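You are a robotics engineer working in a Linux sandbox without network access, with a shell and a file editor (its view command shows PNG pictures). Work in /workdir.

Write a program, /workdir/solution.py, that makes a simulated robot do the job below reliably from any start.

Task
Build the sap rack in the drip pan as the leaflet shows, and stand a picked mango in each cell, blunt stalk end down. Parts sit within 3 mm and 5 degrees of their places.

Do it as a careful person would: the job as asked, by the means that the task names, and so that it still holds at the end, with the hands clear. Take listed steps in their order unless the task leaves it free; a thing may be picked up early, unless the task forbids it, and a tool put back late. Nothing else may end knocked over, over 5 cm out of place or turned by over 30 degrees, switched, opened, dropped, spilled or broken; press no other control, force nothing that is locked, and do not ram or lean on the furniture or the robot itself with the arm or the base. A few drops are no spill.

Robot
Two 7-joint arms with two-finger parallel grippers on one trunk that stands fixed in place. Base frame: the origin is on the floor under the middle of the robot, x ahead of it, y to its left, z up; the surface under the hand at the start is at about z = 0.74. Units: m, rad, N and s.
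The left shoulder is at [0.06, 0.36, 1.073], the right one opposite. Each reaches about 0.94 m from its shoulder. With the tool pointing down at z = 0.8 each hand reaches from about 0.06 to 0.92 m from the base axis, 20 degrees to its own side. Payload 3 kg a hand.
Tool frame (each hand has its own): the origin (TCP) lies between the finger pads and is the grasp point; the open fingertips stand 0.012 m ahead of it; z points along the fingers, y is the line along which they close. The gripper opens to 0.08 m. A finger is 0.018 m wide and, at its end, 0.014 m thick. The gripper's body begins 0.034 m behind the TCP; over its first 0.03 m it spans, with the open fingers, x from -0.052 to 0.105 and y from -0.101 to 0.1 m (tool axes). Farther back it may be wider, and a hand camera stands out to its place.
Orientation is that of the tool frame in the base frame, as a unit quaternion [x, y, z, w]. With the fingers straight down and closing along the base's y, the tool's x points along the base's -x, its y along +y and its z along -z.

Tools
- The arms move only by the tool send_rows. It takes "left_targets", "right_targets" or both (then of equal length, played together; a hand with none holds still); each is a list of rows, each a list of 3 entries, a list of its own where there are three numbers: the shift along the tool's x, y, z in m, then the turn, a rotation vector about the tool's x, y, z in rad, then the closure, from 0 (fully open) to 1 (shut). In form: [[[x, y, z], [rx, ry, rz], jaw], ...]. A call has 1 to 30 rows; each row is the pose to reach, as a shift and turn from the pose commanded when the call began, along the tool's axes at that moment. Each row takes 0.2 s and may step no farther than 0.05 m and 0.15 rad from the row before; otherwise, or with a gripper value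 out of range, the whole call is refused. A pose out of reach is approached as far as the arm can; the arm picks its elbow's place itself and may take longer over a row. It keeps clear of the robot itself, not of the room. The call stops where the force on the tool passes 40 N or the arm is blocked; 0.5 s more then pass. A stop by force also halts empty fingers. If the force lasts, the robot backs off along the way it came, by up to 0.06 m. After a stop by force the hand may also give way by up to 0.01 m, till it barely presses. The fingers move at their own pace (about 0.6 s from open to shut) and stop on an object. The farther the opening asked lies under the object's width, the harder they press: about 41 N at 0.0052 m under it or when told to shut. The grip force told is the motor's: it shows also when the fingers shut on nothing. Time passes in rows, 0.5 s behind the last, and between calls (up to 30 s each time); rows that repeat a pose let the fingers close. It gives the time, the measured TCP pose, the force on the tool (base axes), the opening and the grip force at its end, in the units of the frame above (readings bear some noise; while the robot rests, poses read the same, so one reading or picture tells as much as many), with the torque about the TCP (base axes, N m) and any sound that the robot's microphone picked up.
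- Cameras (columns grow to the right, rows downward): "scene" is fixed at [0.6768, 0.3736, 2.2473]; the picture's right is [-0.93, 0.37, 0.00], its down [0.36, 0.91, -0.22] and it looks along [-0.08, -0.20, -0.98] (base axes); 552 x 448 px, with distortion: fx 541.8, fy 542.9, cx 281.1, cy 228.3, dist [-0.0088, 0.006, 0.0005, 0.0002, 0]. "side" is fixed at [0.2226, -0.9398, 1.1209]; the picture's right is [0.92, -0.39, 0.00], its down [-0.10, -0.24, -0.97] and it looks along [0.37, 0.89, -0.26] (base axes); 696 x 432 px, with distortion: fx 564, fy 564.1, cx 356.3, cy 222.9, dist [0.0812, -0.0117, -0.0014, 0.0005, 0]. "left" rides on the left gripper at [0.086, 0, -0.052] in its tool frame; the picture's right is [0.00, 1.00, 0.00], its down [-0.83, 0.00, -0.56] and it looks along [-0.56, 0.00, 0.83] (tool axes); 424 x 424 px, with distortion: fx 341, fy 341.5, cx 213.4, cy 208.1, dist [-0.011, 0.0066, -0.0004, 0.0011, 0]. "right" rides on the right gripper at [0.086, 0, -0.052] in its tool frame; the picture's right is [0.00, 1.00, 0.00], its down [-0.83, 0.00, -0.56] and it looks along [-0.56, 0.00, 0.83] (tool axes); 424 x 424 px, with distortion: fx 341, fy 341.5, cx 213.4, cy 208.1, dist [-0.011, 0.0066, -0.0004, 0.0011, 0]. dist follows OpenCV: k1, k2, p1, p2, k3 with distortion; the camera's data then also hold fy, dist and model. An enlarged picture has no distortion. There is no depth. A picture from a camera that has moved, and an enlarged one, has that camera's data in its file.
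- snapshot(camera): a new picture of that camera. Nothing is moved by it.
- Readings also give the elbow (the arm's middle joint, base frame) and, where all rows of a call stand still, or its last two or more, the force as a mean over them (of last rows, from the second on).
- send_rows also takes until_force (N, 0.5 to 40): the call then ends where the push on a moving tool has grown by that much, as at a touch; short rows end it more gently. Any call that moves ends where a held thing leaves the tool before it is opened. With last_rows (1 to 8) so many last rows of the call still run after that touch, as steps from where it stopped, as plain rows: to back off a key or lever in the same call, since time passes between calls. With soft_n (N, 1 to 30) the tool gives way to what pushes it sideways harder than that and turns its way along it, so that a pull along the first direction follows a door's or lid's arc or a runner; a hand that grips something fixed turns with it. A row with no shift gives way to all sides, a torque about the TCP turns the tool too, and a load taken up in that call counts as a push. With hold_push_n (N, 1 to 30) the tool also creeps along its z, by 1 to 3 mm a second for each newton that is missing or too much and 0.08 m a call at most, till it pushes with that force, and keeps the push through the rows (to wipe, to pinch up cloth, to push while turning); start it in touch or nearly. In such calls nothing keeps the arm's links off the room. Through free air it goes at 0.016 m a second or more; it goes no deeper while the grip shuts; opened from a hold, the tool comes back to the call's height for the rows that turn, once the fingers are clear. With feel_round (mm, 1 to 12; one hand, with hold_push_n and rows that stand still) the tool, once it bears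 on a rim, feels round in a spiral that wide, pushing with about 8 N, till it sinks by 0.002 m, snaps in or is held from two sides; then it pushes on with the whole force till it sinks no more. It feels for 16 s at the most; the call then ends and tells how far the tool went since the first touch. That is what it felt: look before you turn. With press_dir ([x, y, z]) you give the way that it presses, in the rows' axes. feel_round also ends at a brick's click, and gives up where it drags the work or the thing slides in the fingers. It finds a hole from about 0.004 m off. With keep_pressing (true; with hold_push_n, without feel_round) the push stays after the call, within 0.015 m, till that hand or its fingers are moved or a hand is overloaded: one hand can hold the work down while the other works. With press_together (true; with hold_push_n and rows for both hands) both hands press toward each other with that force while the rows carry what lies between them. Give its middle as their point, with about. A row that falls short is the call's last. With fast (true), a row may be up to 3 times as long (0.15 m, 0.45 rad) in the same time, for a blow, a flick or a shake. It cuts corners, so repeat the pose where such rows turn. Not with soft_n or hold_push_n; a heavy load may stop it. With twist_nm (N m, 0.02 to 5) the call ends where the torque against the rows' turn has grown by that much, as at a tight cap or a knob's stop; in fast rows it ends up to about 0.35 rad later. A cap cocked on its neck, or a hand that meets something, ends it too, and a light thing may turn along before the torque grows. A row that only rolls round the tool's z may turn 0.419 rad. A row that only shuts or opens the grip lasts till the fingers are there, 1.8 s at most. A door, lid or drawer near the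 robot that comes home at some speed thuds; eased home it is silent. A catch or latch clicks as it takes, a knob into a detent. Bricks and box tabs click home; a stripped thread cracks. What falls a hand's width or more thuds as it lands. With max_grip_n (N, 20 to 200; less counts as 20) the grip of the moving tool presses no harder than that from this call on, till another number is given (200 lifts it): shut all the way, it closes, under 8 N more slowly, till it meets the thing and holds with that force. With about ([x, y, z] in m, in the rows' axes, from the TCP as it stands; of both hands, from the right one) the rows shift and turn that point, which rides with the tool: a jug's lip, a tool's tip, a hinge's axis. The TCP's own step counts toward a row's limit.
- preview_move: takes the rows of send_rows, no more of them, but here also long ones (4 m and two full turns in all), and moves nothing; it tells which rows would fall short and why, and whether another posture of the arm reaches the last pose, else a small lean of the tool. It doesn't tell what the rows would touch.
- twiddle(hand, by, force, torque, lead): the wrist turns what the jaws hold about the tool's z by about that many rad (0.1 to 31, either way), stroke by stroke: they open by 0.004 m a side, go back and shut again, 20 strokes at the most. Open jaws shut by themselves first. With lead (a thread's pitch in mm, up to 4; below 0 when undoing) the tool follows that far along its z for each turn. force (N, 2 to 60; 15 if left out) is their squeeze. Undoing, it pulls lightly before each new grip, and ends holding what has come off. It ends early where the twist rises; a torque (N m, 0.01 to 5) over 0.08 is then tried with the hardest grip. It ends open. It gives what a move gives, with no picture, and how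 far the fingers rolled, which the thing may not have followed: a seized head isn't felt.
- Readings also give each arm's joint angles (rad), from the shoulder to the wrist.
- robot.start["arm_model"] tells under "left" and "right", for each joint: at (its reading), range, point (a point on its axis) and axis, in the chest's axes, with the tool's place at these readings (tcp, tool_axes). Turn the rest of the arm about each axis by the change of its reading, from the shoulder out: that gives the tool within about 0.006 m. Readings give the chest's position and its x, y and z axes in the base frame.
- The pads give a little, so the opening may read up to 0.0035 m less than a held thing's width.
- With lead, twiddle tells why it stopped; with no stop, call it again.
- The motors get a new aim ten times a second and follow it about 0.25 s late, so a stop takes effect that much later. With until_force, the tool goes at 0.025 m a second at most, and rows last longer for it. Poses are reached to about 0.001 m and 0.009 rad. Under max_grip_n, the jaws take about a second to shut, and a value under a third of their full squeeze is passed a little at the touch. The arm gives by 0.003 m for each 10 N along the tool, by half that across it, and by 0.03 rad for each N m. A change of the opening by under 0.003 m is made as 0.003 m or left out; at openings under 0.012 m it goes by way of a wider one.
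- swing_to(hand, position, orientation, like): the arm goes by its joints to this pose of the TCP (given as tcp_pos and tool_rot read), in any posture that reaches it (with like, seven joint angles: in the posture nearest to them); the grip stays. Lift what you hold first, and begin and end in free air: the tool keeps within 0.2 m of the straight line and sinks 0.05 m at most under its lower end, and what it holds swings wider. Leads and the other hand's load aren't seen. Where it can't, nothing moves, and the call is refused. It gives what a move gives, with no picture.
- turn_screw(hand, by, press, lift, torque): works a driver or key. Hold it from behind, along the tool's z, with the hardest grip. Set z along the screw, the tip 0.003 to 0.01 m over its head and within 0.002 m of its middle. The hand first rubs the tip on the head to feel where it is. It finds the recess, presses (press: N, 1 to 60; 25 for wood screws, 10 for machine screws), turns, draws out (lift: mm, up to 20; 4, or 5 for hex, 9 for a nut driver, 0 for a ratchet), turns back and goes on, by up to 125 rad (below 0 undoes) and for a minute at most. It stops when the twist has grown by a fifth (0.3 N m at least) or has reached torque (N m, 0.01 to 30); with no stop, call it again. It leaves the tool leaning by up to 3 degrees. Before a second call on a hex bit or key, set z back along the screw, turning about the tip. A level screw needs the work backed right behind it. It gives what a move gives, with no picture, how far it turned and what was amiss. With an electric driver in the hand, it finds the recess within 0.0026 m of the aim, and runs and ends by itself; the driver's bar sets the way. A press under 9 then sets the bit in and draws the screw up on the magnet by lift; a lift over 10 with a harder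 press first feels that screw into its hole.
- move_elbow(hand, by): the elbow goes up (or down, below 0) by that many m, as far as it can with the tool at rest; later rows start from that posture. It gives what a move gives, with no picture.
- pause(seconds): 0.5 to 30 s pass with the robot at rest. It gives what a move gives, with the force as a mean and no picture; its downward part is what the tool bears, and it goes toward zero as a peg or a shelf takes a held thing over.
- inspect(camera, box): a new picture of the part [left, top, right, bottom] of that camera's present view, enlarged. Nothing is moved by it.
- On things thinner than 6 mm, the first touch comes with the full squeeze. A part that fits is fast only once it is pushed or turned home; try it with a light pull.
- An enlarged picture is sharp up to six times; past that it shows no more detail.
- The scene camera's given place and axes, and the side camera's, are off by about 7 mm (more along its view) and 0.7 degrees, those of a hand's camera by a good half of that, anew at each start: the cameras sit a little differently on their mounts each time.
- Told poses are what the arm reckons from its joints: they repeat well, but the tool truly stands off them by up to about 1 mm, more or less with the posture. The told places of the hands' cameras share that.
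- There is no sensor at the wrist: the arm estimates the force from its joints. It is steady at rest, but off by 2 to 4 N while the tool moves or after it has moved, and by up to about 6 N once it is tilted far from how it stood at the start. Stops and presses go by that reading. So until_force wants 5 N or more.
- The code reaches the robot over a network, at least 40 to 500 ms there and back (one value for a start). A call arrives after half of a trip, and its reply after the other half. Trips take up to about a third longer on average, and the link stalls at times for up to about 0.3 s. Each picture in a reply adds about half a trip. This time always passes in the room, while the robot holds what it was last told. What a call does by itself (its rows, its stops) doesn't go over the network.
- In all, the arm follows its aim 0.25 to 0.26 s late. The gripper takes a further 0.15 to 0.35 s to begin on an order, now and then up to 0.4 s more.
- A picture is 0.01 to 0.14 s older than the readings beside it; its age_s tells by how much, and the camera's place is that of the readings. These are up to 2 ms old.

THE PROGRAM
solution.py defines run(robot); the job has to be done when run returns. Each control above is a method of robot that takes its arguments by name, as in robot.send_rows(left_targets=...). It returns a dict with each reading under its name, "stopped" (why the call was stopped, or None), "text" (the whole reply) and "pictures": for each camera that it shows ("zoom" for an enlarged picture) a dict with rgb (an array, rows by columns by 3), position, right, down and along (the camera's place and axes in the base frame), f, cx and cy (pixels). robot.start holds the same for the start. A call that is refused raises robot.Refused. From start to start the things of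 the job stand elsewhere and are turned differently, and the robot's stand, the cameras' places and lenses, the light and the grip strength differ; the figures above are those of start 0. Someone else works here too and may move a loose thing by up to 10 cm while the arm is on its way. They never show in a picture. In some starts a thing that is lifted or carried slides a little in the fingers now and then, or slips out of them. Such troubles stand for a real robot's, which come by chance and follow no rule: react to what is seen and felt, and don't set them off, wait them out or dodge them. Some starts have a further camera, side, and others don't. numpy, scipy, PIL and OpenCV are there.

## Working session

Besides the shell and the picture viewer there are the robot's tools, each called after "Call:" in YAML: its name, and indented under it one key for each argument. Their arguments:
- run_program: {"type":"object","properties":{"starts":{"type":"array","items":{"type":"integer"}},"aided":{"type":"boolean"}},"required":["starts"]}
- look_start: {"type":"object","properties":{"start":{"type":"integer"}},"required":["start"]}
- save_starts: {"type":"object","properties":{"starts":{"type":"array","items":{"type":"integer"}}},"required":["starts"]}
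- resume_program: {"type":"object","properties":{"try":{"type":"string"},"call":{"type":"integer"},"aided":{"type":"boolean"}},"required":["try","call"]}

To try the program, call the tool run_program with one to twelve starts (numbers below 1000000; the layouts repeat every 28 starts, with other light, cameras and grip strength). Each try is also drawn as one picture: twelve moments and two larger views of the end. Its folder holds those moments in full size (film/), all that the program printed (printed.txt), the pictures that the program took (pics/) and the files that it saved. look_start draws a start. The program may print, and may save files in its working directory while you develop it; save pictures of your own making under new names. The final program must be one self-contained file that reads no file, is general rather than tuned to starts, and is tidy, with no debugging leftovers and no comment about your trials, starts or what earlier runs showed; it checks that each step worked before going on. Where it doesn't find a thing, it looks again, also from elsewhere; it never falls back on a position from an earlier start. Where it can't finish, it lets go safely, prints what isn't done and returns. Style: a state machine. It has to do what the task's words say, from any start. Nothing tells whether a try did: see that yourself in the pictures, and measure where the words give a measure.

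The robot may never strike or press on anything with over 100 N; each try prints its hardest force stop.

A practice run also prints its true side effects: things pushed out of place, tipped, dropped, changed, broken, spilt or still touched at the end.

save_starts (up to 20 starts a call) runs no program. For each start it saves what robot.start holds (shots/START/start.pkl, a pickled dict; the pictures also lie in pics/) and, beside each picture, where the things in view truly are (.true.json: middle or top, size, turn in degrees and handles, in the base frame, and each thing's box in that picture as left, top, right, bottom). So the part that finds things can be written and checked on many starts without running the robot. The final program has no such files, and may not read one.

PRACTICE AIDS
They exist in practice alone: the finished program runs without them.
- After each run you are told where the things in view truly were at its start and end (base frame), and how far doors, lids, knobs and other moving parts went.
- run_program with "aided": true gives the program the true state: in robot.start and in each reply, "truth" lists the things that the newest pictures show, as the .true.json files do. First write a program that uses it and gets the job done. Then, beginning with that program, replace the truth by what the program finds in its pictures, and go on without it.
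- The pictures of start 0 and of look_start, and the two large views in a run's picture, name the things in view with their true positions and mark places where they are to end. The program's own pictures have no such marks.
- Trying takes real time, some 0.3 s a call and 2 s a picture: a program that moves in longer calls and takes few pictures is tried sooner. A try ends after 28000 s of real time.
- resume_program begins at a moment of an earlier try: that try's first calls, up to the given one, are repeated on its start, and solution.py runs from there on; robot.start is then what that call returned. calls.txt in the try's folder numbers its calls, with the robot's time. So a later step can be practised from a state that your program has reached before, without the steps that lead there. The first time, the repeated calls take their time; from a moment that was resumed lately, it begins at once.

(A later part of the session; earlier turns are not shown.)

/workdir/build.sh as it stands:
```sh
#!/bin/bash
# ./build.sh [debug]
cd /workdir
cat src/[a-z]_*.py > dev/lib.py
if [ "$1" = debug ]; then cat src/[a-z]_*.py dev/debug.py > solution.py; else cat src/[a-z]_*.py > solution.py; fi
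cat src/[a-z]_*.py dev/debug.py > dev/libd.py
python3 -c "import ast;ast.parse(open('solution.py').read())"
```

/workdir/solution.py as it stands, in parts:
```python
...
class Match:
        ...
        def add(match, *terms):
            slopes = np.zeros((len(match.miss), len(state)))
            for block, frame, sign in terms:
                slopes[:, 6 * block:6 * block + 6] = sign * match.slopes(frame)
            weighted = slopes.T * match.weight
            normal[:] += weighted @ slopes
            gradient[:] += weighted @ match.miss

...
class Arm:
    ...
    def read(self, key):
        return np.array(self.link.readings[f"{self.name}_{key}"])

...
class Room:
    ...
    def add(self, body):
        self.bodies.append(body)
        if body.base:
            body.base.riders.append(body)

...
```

```bash
cd /workdir; awk -F'[][]' '$2>=519 && $2<=562' runs/040_start95/debug.txt | grep -v "mango\|\]    " | cut -c1-230 | tail -50
```

```text
[523] left at [ 299.8  579.8 1180.4] F [-0.8  0.3 -2.4] w 0.0797 g 0.1
[523] REFUSED swing_to swing_to was refused: it found no way there; nothing moved
[524] REFUSED swing_to swing_to was refused: it found no way there; nothing moved
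[524] REFUSED swing_to swing_to was refused: it found no way there; nothing moved
[528] fit370 drip pan share 0.79 moved [-0.55 -0.29  0.27  0.01  0.07  0.01] at [466.98 119.89 740.33] 162.0
[528] fit371 cell divider share 0.98 moved [-0.55 -0.03  0.97 -0.07  0.31 -0.03] at [401.21 140.25 935.88] 71.8
[528] == insert cpu 141s real 620s
[531] fit372 drip pan share 0.84 moved [-0.21 -0.29  0.29 -0.02  0.1   0.07] at [467.27 120.1  740.62] 162.1
[531] fit373 cell divider share 0.95 moved [ 0.15  0.03  0.01  0.03 -0.05 -0.01] at [401.57 141.51 848.79] 72.0
[535] stopped: stopped in row 13 (right hand): the force on the tool changed by as much as was asked; the commanded pose now 
[535] right at [402.1 142.1 847.8] F [-0.2 -0.9  1.5] w 0.0046 g 26.2
[539] fit374 drip pan share 0.82 moved [ 0.01  0.21 -0.39  0.08  0.05 -0.  ] at [467.2  119.91 740.23] 162.1
[539] fit375 cell divider share 0.97 moved [ 0.03  0.01 -0.02  0.01 -0.03 -0.  ] at [401.74 141.9  848.77] 72.0
[543] stopped: stopped in row 12 (right hand): the force on the tool changed by as much as was asked; the commanded pose now 
[543] right at [402.5 142.5 848.1] F [-0.3  0.6  1. ] w 0.0046 g 26.1
[547] fit376 drip pan share 0.77 moved [-0.14  0.26 -0.12 -0.   -0.02 -0.1 ] at [467.24 119.61 740.1 ] 162.0
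[547] fit377 cell divider share 0.94 moved [-0.   -0.01  0.09 -0.01  0.06  0.01] at [401.67 141.42 847.66] 72.5
[551] right at [401.8 140.9 831.3] F [-1.  -0.6  4.2] w 0.0046 g 26.5
[551] == release cpu 143s real 645s
[552] right at [401.  140.4 830.3] F [-1.2  0.1  1.2] w 0.0146 g 0.0
[553] right at [401.1 140.2 870. ] F [ 0.8  0.  -1. ] w 0.0146 g 0.1
[554] == check cpu 143s real 647s
[560] fit378 drip pan share 0.84 moved [ 0.55  0.18 -0.19 -0.18 -0.07  0.02] at [466.67 119.62 739.92] 162.0
[560] fit379 cell divider share 0.98 moved [-0.61  0.15 -0.22  0.29  0.01 -0.12] at [400.86 140.36 803.87] 71.9
[560] fit380 cell divider share 0.99 moved [-0.46  0.08 -0.12  0.2   0.   -0.12] at [400.97 140.48 803.97] 71.9
[560] fit381 cell divider share 0.99 moved [-0.02  0.01 -0.01  0.    0.   -0.  ] at [400.85 140.35 803.86] 71.9
[560] == choose cpu 145s real 652s
[560] == approach cpu 155s real 666s
```

```bash
cd /workdir; ./build.sh; python3 - <<'E'
import ast,re,collections
src=open('solution.py').read(); tree=ast.parse(src)
words=collections.Counter(re.findall(r'[A-Za-z_]\w*',src))
defs=set()
for n in ast.walk(tree):
    if isinstance(n,(ast.FunctionDef,ast.ClassDef)): defs.add(n.name)
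    if isinstance(n,ast.Name) and isinstance(n.ctx,ast.Store): defs.add(n.id)
    if isinstance(n,ast.Attribute) and isinstance(n.ctx,ast.Store): defs.add(n.attr)
    if isinstance(n,ast.alias): defs.add(n.asname or n.name)
    if isinstance(n,ast.arg): defs.add(n.arg)
print('once:',sorted(d for d in defs if words[d]==1))
for f in ast.walk(tree):
    if isinstance(f,ast.FunctionDef):
        loads={n.id for n in ast.walk(f) if isinstance(n,ast.Name) and isinstance(n.ctx,ast.Load)}
        st={n.id for n in ast.walk(f) if isinstance(n,ast.Name) and isinstance(n.ctx,ast.Store)}|{a.arg for a in f.args.args}
        u=st-loads-{'_','self'}
        if u: print(f.name,u)
L=src.split('\n'); print(len(L),[(i+1,len(l)) for i,l in enumerate(L) if len(l)>120])
print([ (f.name,f.end_lineno-f.lineno) for f in ast.walk(tree) if isinstance(f,ast.FunctionDef) and f.end_lineno-f.lineno>28])
print([f.name for f in ast.walk(tree) if isinstance(f,ast.FunctionDef) and f.end_lineno-f.lineno>8 and not ast.get_docstring(f) and f.name!='__init__'])
E
grep -n "#" solution.py | cut -c1-200
```

```text
once: ['HALF_TURN', 'approach', 'carry', 'check', 'choose', 'drag', 'finish', 'grasp', 'hand_over', 'lay_down', 'recover', 'release', 'take_stock']
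2308 [(1630, 121), (2302, 121)]
[('fit', 56), ('search', 32), ('match', 32), ('choose', 30)]
['rod_shape', 'pan_shapes', 'hidden', 'contrast', 'contrast', 'call', 'find_fixture', 'measure_target']
29:# ---------------------------------------------------------------- poses
101:# ---------------------------------------------------------------- drawings of the parts
276:    pieces: list                # (shape, pose) for the cameras
277:    slabs: list                 # its bulk, for keeping clear of it
278:    seats: list = ()            # its places in the pan's frame
279:    entry: float = 0.0          # the height over its seat at which it first meets the rack
280:    way_in: list = ()           # the poses, from its seat, by which it gets there, if not straight down
281:    grip_height: float = 0.0    # where the fingers take it
411:# ---------------------------------------------------------------- seeing
554:        if shape.colour == "steel":     # it mirrors the table at its rim, and differs only in hue
589:    pull: np.ndarray        # pixels across the edge for each metre that a point moves
590:    miss: np.ndarray        # pixels from the sample to the edge found
592:    outline: np.ndarray     # how much of the outline each sample stands for
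593:    confirmed: np.ndarray   # whether it lies on an edge of the right colour
832:    LOW, HIGH = (0.24, -0.66, TABLE), (1.05, 0.66, TABLE + 0.2)     # the table's edges make such lines too
920:# ---------------------------------------------------------------- arms
932:        self.low[3] = 0.55      # at a straighter elbow the arm has no reach to spare
1220:# ---------------------------------------------------------------- planning
1225:AWKWARD = 7.0       # costs of plans
1236:    askew: np.ndarray = None    # the pose in which the fingers come down, if closing them turns the thing
1271:    over_thing: np.ndarray      # the postures above the two ends
1525:        if body.base in self.arms:      # the hand stays upright, however the mango has turned in it
1694:# ---------------------------------------------------------------- the job
1696:CERTAIN, SURE, UNSURE, FAINT = 0.55, 0.45, 0.3, 0.15    # shares of a thing's outline that a fit has confirmed
1697:TOUCH = 8                                               # N
1756:        self.doubtful = []      # loose things that the rack may wall in
1757:        self.amiss = []         # parts that sit badly under others
1783:    # ------------------------------------------------------------ finding things
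2017:    # ------------------------------------------------------------ planning
2051:    # ------------------------------------------------------------ taking a thing
2074:            if body.base is not self.pan:   # in the rack, it shows no more from above than the slots tell
2130:    # ------------------------------------------------------------ placing it
2245:    # ------------------------------------------------------------ trouble and the end
```

```bash
cd /workdir; ls; wc -l src/*.py; grep -n HALF_TURN -r src dev | head; awk 'length>120{print FILENAME": "FNR": "$0}' src/*.py
```

```text
build.sh
dev
pics
runs
shots
solution.py
src
start0
   100 src/a_head.py
   310 src/b_shapes.py
   509 src/c_vision.py
   300 src/d_arm.py
   474 src/e_room.py
   614 src/f_job.py
  2307 total
src/a_head.py:98:HALF_TURN = turn(z=np.pi)
dev/feas.py:22:        if apply(inverse(F),p['centre'])[1]>0: F=F@HALF_TURN
dev/libd.py:98:HALF_TURN = turn(z=np.pi)
dev/lib.py:98:HALF_TURN = turn(z=np.pi)
src/e_room.py: 411:             legs = [(a, b, needed) for a, b, needed in ((ends[0], up, least), (up, over, wanted), (over, posture, least))
src/f_job.py: 609:         print(f"Not seen in place: {', '.join(undone)}." if undone else "The rack is built and the mangoes stand in it.")
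```

```bash
cd /workdir; cat src/a_head.py src/b_shapes.py
```

```text
"""Build the sap rack in the drip pan and stand a mango in each cell, stalk end down.

The hand cameras measure everything by fitting edge models of the parts to their
pictures. A state machine (Job) takes the parts in the leaflet's order: end plates,
bearer rods, side rails, dividers, mangoes.

Lengths are in metres, except in the drawings of the parts, which are in millimetres.
A pose is a 4 x 4 matrix.
"""
from contextlib import suppress
from copy import copy
from dataclasses import dataclass, replace
from enum import Enum, auto
from functools import cache
from itertools import product

import cv2
import numpy as np
from scipy.interpolate import CubicSpline
from scipy.optimize import linear_sum_assignment
from scipy.spatial.transform import Rotation

MM = 1e-3
DEG = np.pi / 180
TABLE = 0.74
UP = np.array([0.0, 0.0, 1.0])


# ---------------------------------------------------------------- poses

def pose(rotation=np.eye(3), position=(0, 0, 0)):
    result = np.eye(4)
    result[:3, :3], result[:3, 3] = rotation, position
    return result


def shift(x=0.0, y=0.0, z=0.0):
    return pose(position=(x, y, z))


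def turn(x=0.0, y=0.0, z=0.0):
    return pose(Rotation.from_rotvec([x, y, z]).as_matrix())


def level(x, y, z, yaw):
    return shift(x, y, z) @ turn(z=yaw)


def spun(frame, angle):
    """The pose turned about the vertical through its origin."""
    return pose((turn(z=angle) @ frame)[:3, :3], frame[:3, 3])


def inverse(frame):
    return pose(frame[:3, :3].T, -frame[:3, :3].T @ frame[:3, 3])


def from_vector(vector):
    """The pose of a shift and a rotation vector."""
    return shift(*vector[:3]) @ turn(*vector[3:])


def to_vector(frame):
    return np.r_[frame[:3, 3], Rotation.from_matrix(frame[:3, :3]).as_rotvec()]


def gap(first, second):
    """Distance and angle between two poses."""
    vector = to_vector(inverse(first) @ second)
    return np.linalg.norm(vector[:3]), np.linalg.norm(vector[3:])


def apply(frame, points):
    return np.asarray(points) @ frame[:3, :3].T + frame[:3, 3]


def heading(frame):
    return np.arctan2(frame[1, 0], frame[0, 0])


def unit(vectors):
    return vectors / np.maximum(np.linalg.norm(vectors, axis=-1, keepdims=True), 1e-12)


def ramp(values, zero, one):
    return np.clip((values - zero) / (one - zero), 0, 1)


def grid(*axes):
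    return np.array(list(product(*axes)), float)


def span(half, step):
    return np.arange(-round(half / step), round(half / step) + 1) * step


POINT_DOWN = turn(y=np.pi)
HALF_TURN = turn(z=np.pi)


# ---------------------------------------------------------------- drawings of the parts

class Shape:
    """Points on the edges of a one-coloured thing, and the blocks that hide what is behind it.

    A sample is a point, the edge's direction and the normals on both its sides. One
    without a direction lies on a smooth surface and shows only on the outline. The `inner`
    samples have the thing's own colour on both sides, however it is seen.
    """

    def __init__(self, colour, samples, blocks=(), inner=()):
        self.outer = np.arange(len(samples) + len(inner)) < len(samples)
        samples = np.array([*samples, *inner], float).reshape(-1, 4, 3)
        self.colour = colour
        self.points, self.along = samples[:, 0] * MM, samples[:, 1]
        self.normals = samples[:, 2:]
        self.smooth = ~self.along.any(axis=1)
        self.blocks = np.array(blocks, float).reshape(-1, 3, 2) * MM

    def facing(self, eye):
        """Points, directions, outward normals and outline flags of the edges turned to the eye."""
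        sight = unit(eye - self.points)
        front = np.einsum("nkj,nj->nk", self.normals, sight) > 0
        outline = front[:, 0] != front[:, 1]
        keep = outline | (front[:, 0] & ~self.smooth)
        outward = self.normals[keep].sum(axis=1)
        along = np.where(self.smooth[keep, None], unit(np.cross(outward, sight[keep])),
                         self.along[keep])
        return self.points[keep], along, outward, (outline & self.outer)[keep]


def edge(start, end, first, second):
    start, end = np.array(start, float), np.array(end, float)
    count = int(np.clip(round(np.linalg.norm(end - start) / 2.5), 1, 50))
    return [(start + (end - start) * (i + 0.5) / count, unit(end - start), first, second)
            for i in range(count)]


def prism(profile, near, far):
    """Edge samples of an anticlockwise x-z profile drawn out along y."""
    corners = np.array(profile, float)
    sides = unit(np.roll(corners, -1, axis=0) - corners)
    normals = [(dz, 0, -dx) for dx, dz in sides]
    samples = []
    for i, ((x, z), (x2, z2)) in enumerate(zip(corners, np.roll(corners, -1, axis=0))):
        samples += edge((x, near, z), (x2, near, z2), normals[i], (0, -1, 0))
        samples += edge((x, far, z), (x2, far, z2), normals[i], (0, 1, 0))
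        if sides[i - 1, 0] * sides[i, 1] > sides[i - 1, 1] * sides[i, 0]:
            samples += edge((x, near, z), (x, far, z), normals[i], normals[i - 1])
    return samples


def block_edges(x0, x1, y0, y1, z0, z1):
    return prism([(x0, z0), (x1, z0), (x1, z1), (x0, z1)], y0, y1)


def lathe(stations, radii, centres=0.0, flatness=1.0, around=32):
    """Smooth samples of a body of elliptic sections along x."""
    angle = np.linspace(0, 2 * np.pi, around, endpoint=False)
    stations, radii, centres = (np.broadcast_to(v, np.shape(stations))[:, None]
                                for v in (stations, radii, centres))
    skin = np.stack([stations + 0 * angle, centres + radii * np.cos(angle),
                     flatness * radii * np.sin(angle)], axis=-1)
    normal = unit(np.cross(np.roll(skin, -1, 1) - np.roll(skin, 1, 1), np.gradient(skin, axis=0)))
    pairs = [(skin, np.roll(skin, 1, 1), normal, np.roll(normal, 1, 1)),
             (skin[1:], skin[:-1], normal[1:], normal[:-1])]
    return [sample for a, b, first, second in pairs
            for sample in np.stack([(a + b) / 2, 0 * a, first, second], axis=2).reshape(-1, 4, 3)]


def slotted(colour, half, height, top=(), bottom=()):
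    """A 5 mm plate with chamfered slots (place, width, depth); the origin is under its middle."""
    profile, cuts = [(-half, 0)], []
    for x, width, depth in sorted(bottom):
        a, b = x - width / 2, x + width / 2
        profile += [(a - 2, 0), (a, 2), (a, depth), (b, depth), (b, 2), (b + 2, 0)]
        cuts.append((a, b, depth, height))
    profile += [(half, 0), (half, height)]
    for x, width, depth in sorted(top, reverse=True):
        a, b, foot = x - width / 2, x + width / 2, height - depth
        profile += [(b + 2, height), (b, height - 2), (b, foot),
                    (a, foot), (a, height - 2), (a - 2, height)]
        cuts.append((a, b, 0, foot))
    profile.append((-half, height))
    blocks, x = [], -half
    for a, b, z0, z1 in sorted(cuts):
        blocks += [(x, a, -2.5, 2.5, 0, height), (a, b, -2.5, 2.5, z0, z1)]
        x = b
    blocks.append((x, half, -2.5, 2.5, 0, height))
    return Shape(colour, prism(profile, -2.5, 2.5), blocks)


def rod_shape():
    samples = lathe(np.linspace(-140, 140, 57), 3.85, around=24)
    for side in (-1, 1):
        samples += lathe(np.array([143.5, 145.5])[::side] * side, 7, around=24)
        for x, face in ((142.5, -1), (146.5, 1)):
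            for angle in np.linspace(0, 2 * np.pi, 36, endpoint=False):
                c, s = np.cos(angle), np.sin(angle)
                samples.append(((side * x, 7 * c, 7 * s), (0, -s, c), (0, c, s), (side * face, 0, 0)))
    return Shape("steel", samples, [(-146, 146, -2.9, 2.9, -2.9, 2.9),
                                   (-146.5, -142.5, -5, 5, -5, 5), (142.5, 146.5, -5, 5, -5, 5)])


def mango_shape(squash=1.0):
    """A mango; its x points to the stalk, and a grip squashes it along y."""
    widths = [0, 6.1, 12.1, 17.6, 22.1, 25.4, 27.3, 28.1, 27.3, 24.0, 17.8, 9.5, 0]
    angle = np.linspace(0.04, np.pi - 0.04, 48)
    stations = -59.1 * np.cos(angle)
    radii = CubicSpline(np.linspace(0, np.pi, len(widths)), widths)(angle)
    centres = np.polyval([-1.62, 2.19, -6.03, 0, 1.5], stations / 55)
    return Shape("green", lathe(stations, squash * radii, squash * centres, 0.862 / squash, around=40),
                 [(-48, 52, -14, 6, -8, 8), (-28, 42, -17, 17, -13, 13), (-8, 28, -22, 24, -9, 9),
                  (-8, 28, -10, 12, -20, 20)])


def pan_shapes():
    samples, blocks = [], []
    for x in (-138, 138):
        samples += prism([(x + 2.9, 3), (x + 10, 3), (x + 10, 26), (x + 4.9, 26), (x + 2.9, 24)], -53, 53)
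        samples += prism([(x - 10, 3), (x - 2.9, 3), (x - 2.9, 24), (x - 4.9, 26), (x - 10, 26)], -53, 53)
        stops = [(x - 10, x + 10, 53, 58.7, 3, 21.5), (x - 10, x + 10, -58.7, -53, 3, 21.5)]
        samples += [sample for stop in stops for sample in block_edges(*stop)]
        blocks += stops + [(x + 2.9, x + 10, -53, 53, 3, 26), (x - 10, x - 2.9, -53, 53, 3, 26)]
    tops = [sample for sample in samples if sample[0][2] > 8]
    outside = [abs(abs(x) - 138) > 9.9 or abs(y) > 58.6 for (x, y, _), *_ in tops]
    sockets = Shape("dark", [sample for sample, outer in zip(tops, outside) if outer], blocks,
                    [sample for sample, outer in zip(tops, outside) if not outer])
    rim, inner_rim, walls = [], [], []
    for side in (-1, 1):
        for out, along, far, half in (((side, 0, 0), (0, 1, 0), 164.7, 65.8), ((0, side, 0), (1, 0, 0), 65.8, 164.7)):
            out, along = np.array(out), np.array(along)
            ends = np.array([far * out + end * half * along + 16 * UP for end in (-1, 1)])
            rim += edge(*ends, 9 * UP, out - 9 * UP)
            inner_rim += edge(*ends - 2.4 * out, UP, -out)
            walls.append(np.sort([ends[0], ends[1] - 2.4 * out - 16 * UP], axis=0).T)
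    return [sockets, Shape("grey", rim, walls, inner_rim)]


def finger_shape(opening):
    """The black pads as the hand's camera sees them, in the tool frame."""
    to_camera = np.array([1, 0, -0.6])
    samples, blocks = [], []
    for side in (-1, 1):
        y = opening / MM / 2
        for start, end, outward in (((8.7, 8.5, 9.18), (8.55, 2.2, 9.16), (1, 0, 1)),
                                    ((-8, 6.6, -6.5), (-8, 1.2, -6.5), (-1, 0, -1)),
                                    ((8.7, 9.47, 7), (8.67, 9.38, -4), (0, 1, 0))):
            a, b = ((np.add(p, (0, y, 0))) * (1, side, 1) for p in (start, end))
            samples += [(a + (b - a) * f, unit(b - a), 9 * to_camera,
                         np.multiply(outward, (1, side, 1)) - 9 * to_camera)
                        for f in np.linspace(0, 1, 12)]
        blocks += [(-9.5, 9.5, *sorted((side * y, side * (y + 15.5))), -7.5, 11.5),
                   (-11, 11, *sorted((side * (y + 7), side * (y + 27))), -36, -7)]
    return Shape("dark", samples), Shape("dark", [], blocks)


HAND_BLOCKS = np.array([(-21, 21, -102, 102, -107, -33), (-54, -19, -18, 18, -82, -43),
                        (19, 112, -18, 18, -97, -45), (-46, 46, -46, 46, -290, -105)]).reshape(-1, 3, 2) * MM


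def slab(x0, x1, y0, y1, z0, z1, frame=np.eye(4), rounding=0.0):
    """An obstacle: the frame of its middle, its half sizes and a radius all round."""
    low, high = np.array([x0, y0, z0]) * MM, np.array([x1, y1, z1]) * MM
    return frame @ shift(*(low + high) / 2), (high - low) / 2, rounding * MM


def ball(x, y, z, radius):
    return slab(x, x, y, y, z, z, rounding=radius)


@dataclass(eq=False)
class Kind:
    """What is known of a sort of thing, in its own frame."""
    name: str
    pieces: list                # (shape, pose) for the cameras
    slabs: list                 # its bulk, for keeping clear of it
    seats: list = ()            # its places in the pan's frame
    entry: float = 0.0          # the height over its seat at which it first meets the rack
    way_in: list = ()           # the poses, from its seat, by which it gets there, if not straight down
    grip_height: float = 0.0    # where the fingers take it
    thickness: float = 5 * MM

    @property
    def corners(self):
        return np.concatenate([apply(frame, grid(*[(-h - radius, h + radius) for h in half]))
                               for frame, half, radius in self.slabs])

    @property
    def balls(self):
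        """Centres and radii of balls that fill it."""
        rows = []
        for frame, half, radius in self.slabs:
            steps = [np.linspace(-h, h, int(2 * h / 0.025) + 2) if h > 0.008 else [0] for h in half]
            rows += [(*p, radius + half.min()) for p in apply(frame, grid(*steps))]
        return np.array(rows)


def whole(*shapes):
    return [(shape, np.eye(4)) for shape in shapes]


def tipped(aside, height, angle):
    """An end plate on one corner. Its groove leaves it hardly any play, so that corner feels for the end first."""
    return shift((52 + aside) * MM, 0, height * MM) @ turn(y=angle * DEG) @ shift(-52 * MM)


FLOOR = 5 * MM
RACK_TOP = FLOOR + 95 * MM
CELL = 69 * MM
LEAFLET_LEAN = turn(x=-36 * DEG)

PLATE = Kind("end plate",
             whole(slotted("pale", 52, 95, top=[(-34.5, 6, 18), (-17, 9, 60), (17, 9, 60), (34.5, 6, 18)])),
             [slab(-52, 52, -2.5, 2.5, 0, 95)],
             [level(x * CELL, 0, FLOOR, 90 * DEG) for x in (-2, 2)],
             entry=23 * MM, grip_height=84 * MM,
             way_in=[tipped(-2.5, 26, 4), tipped(-2.5, 12.5, 4), tipped(1.2, 12.5, 4), tipped(1.2, 12.5, 0)])
ROD = Kind("bearer rod", whole(rod_shape()), [slab(-142.5, 142.5, 0, 0, 0, 0, rounding=4)],
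           [shift(0, y * MM, FLOOR + 39 * MM) for y in (-17, 17)],
           entry=62 * MM, grip_height=2.5 * MM, thickness=8 * MM)
RAIL = Kind("side rail",
            whole(slotted("blue", 152, 36, top=[(x, 6, 18) for x in (-69, 0, 69)],
                          bottom=[(-138, 6, 18), (138, 6, 18)])),
            [slab(-152, 152, -2.5, 2.5, 0, 36)],
            [shift(0, y * CELL, RACK_TOP - 36 * MM) for y in (-0.5, 0.5)],
            entry=36 * MM, grip_height=28 * MM)
DIVIDER = Kind("cell divider", whole(slotted("orange", 52, 36, bottom=[(-34.5, 6, 18), (34.5, 6, 18)])),
               [slab(-52, 52, -2.5, 2.5, 0, 36)],
               [level(x * CELL, 0, RACK_TOP - 36 * MM, 90 * DEG) for x in (-1, 0, 1)],
               entry=36 * MM, grip_height=28 * MM)
MANGO = Kind("mango", whole(mango_shape()),
             [ball(-46, -5, 0, 13.5), ball(-31, -1, 0, 20), ball(-12, 1, 0, 24.5),
              ball(10, 1.5, 0, 27), ball(31, 0, 0, 26)],
             [shift(x * CELL, 0, FLOOR + 98.5 * MM) @ turn(y=90 * DEG) for x in (-1.5, -0.5, 0.5, 1.5)],
             entry=62 * MM, thickness=51.8 * MM)
GRIPPED_MANGO = replace(MANGO, pieces=whole(mango_shape(squash=0.955)))
PAN = Kind("drip pan", whole(*pan_shapes()),
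           [slab(-165, 165, -66, 66, 0, 3.5), slab(-165, 165, -66, -63, 0, 16), slab(-165, 165, 63, 66, 0, 16),
            slab(128, 165, -63, 63, 0, 26), slab(-165, -128, -63, 63, 0, 26)])
STAND = Kind("plate stand", [], [slab(-35, 35, -105, 105, 0, 8), slab(-28, -12, -105, 105, 0, 20),
                                 slab(12, 28, -105, 105, 0, 20)])
REST = Kind("rail rest", [], [slab(-116, -100, -82, 82, 0, 22), slab(100, 116, -82, 82, 0, 22),
                              slab(-116, 116, -11, 11, 0, 8)])
LEAFLET = Kind("leaflet",
               [(Shape("pale", [s for s in block_edges(-210, 210, 0, 1, 0, 328) if s[0][2] < 120]),
                 LEAFLET_LEAN)],
               [slab(-210, 210, 0, 200, 0, 328, LEAFLET_LEAN, 3), slab(-1500, 1500, 215, 500, 0, 1500)])

PITCH = 42 * MM
STORES = {STAND: [(kind, shift(0, (i - 2) * PITCH, 8 * MM))
                  for i, kind in enumerate([PLATE] * 2 + [DIVIDER] * 3)],
          REST: [(kind, shift(0, (i - 1.5) * PITCH, 21 * MM if kind is ROD else 8 * MM))
                 for i, kind in enumerate([ROD] * 2 + [RAIL] * 2)]}
FIXTURES = [PAN, STAND, REST, LEAFLET]
FLAT_PARTS = [PLATE, RAIL, DIVIDER]
PARTS = [PLATE, ROD, RAIL, DIVIDER]
LEAFLET_ORDER = PARTS + [MANGO]


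def lying_mango(x, y, yaw, flipped):
    return level(x, y, TABLE + 23.5 * MM, yaw) @ turn(y=-6.2 * DEG) @ turn(x=np.pi * flipped)


class Body:
    """A thing in the room. Its frame is its pose on its base: a body, an arm or none.

    `seat` is the number of its place in the rack, once it has been seen to sit there.
    """

    def __init__(self, kind, frame, base=None):
        self.kind, self.frame, self.base = kind, frame, base
        self.riders = []
        self.seat = None

    def rebase(self, base):
        place = self.pose
        if self.base is not None:
            self.base.riders.remove(self)
        self.base = base
        if base is not None:
            base.riders.append(self)
        self.pose = place

    @property
    def pose(self):
        return self.frame if self.base is None else self.base.pose @ self.frame

    @pose.setter
    def pose(self, place):
        self.frame = place if self.base is None else inverse(self.base.pose) @ place

    def pieces(self, without=()):
        """Its shapes and those of the bodies that ride on it, in its own frame."""
        return self.kind.pieces + [(shape, rider.frame @ local) for rider in self.riders
                                   if rider not in without for shape, local in rider.kind.pieces]

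    @property
    def corners(self):
        return np.concatenate([apply(body.pose, body.kind.corners) for body in [self] + self.riders])

    @property
    def middle(self):
        return apply(self.pose, self.kind.corners.mean(axis=0))

    @property
    def slabs(self):
        return [(self.pose @ frame, half, rounding) for frame, half, rounding in self.kind.slabs]
```

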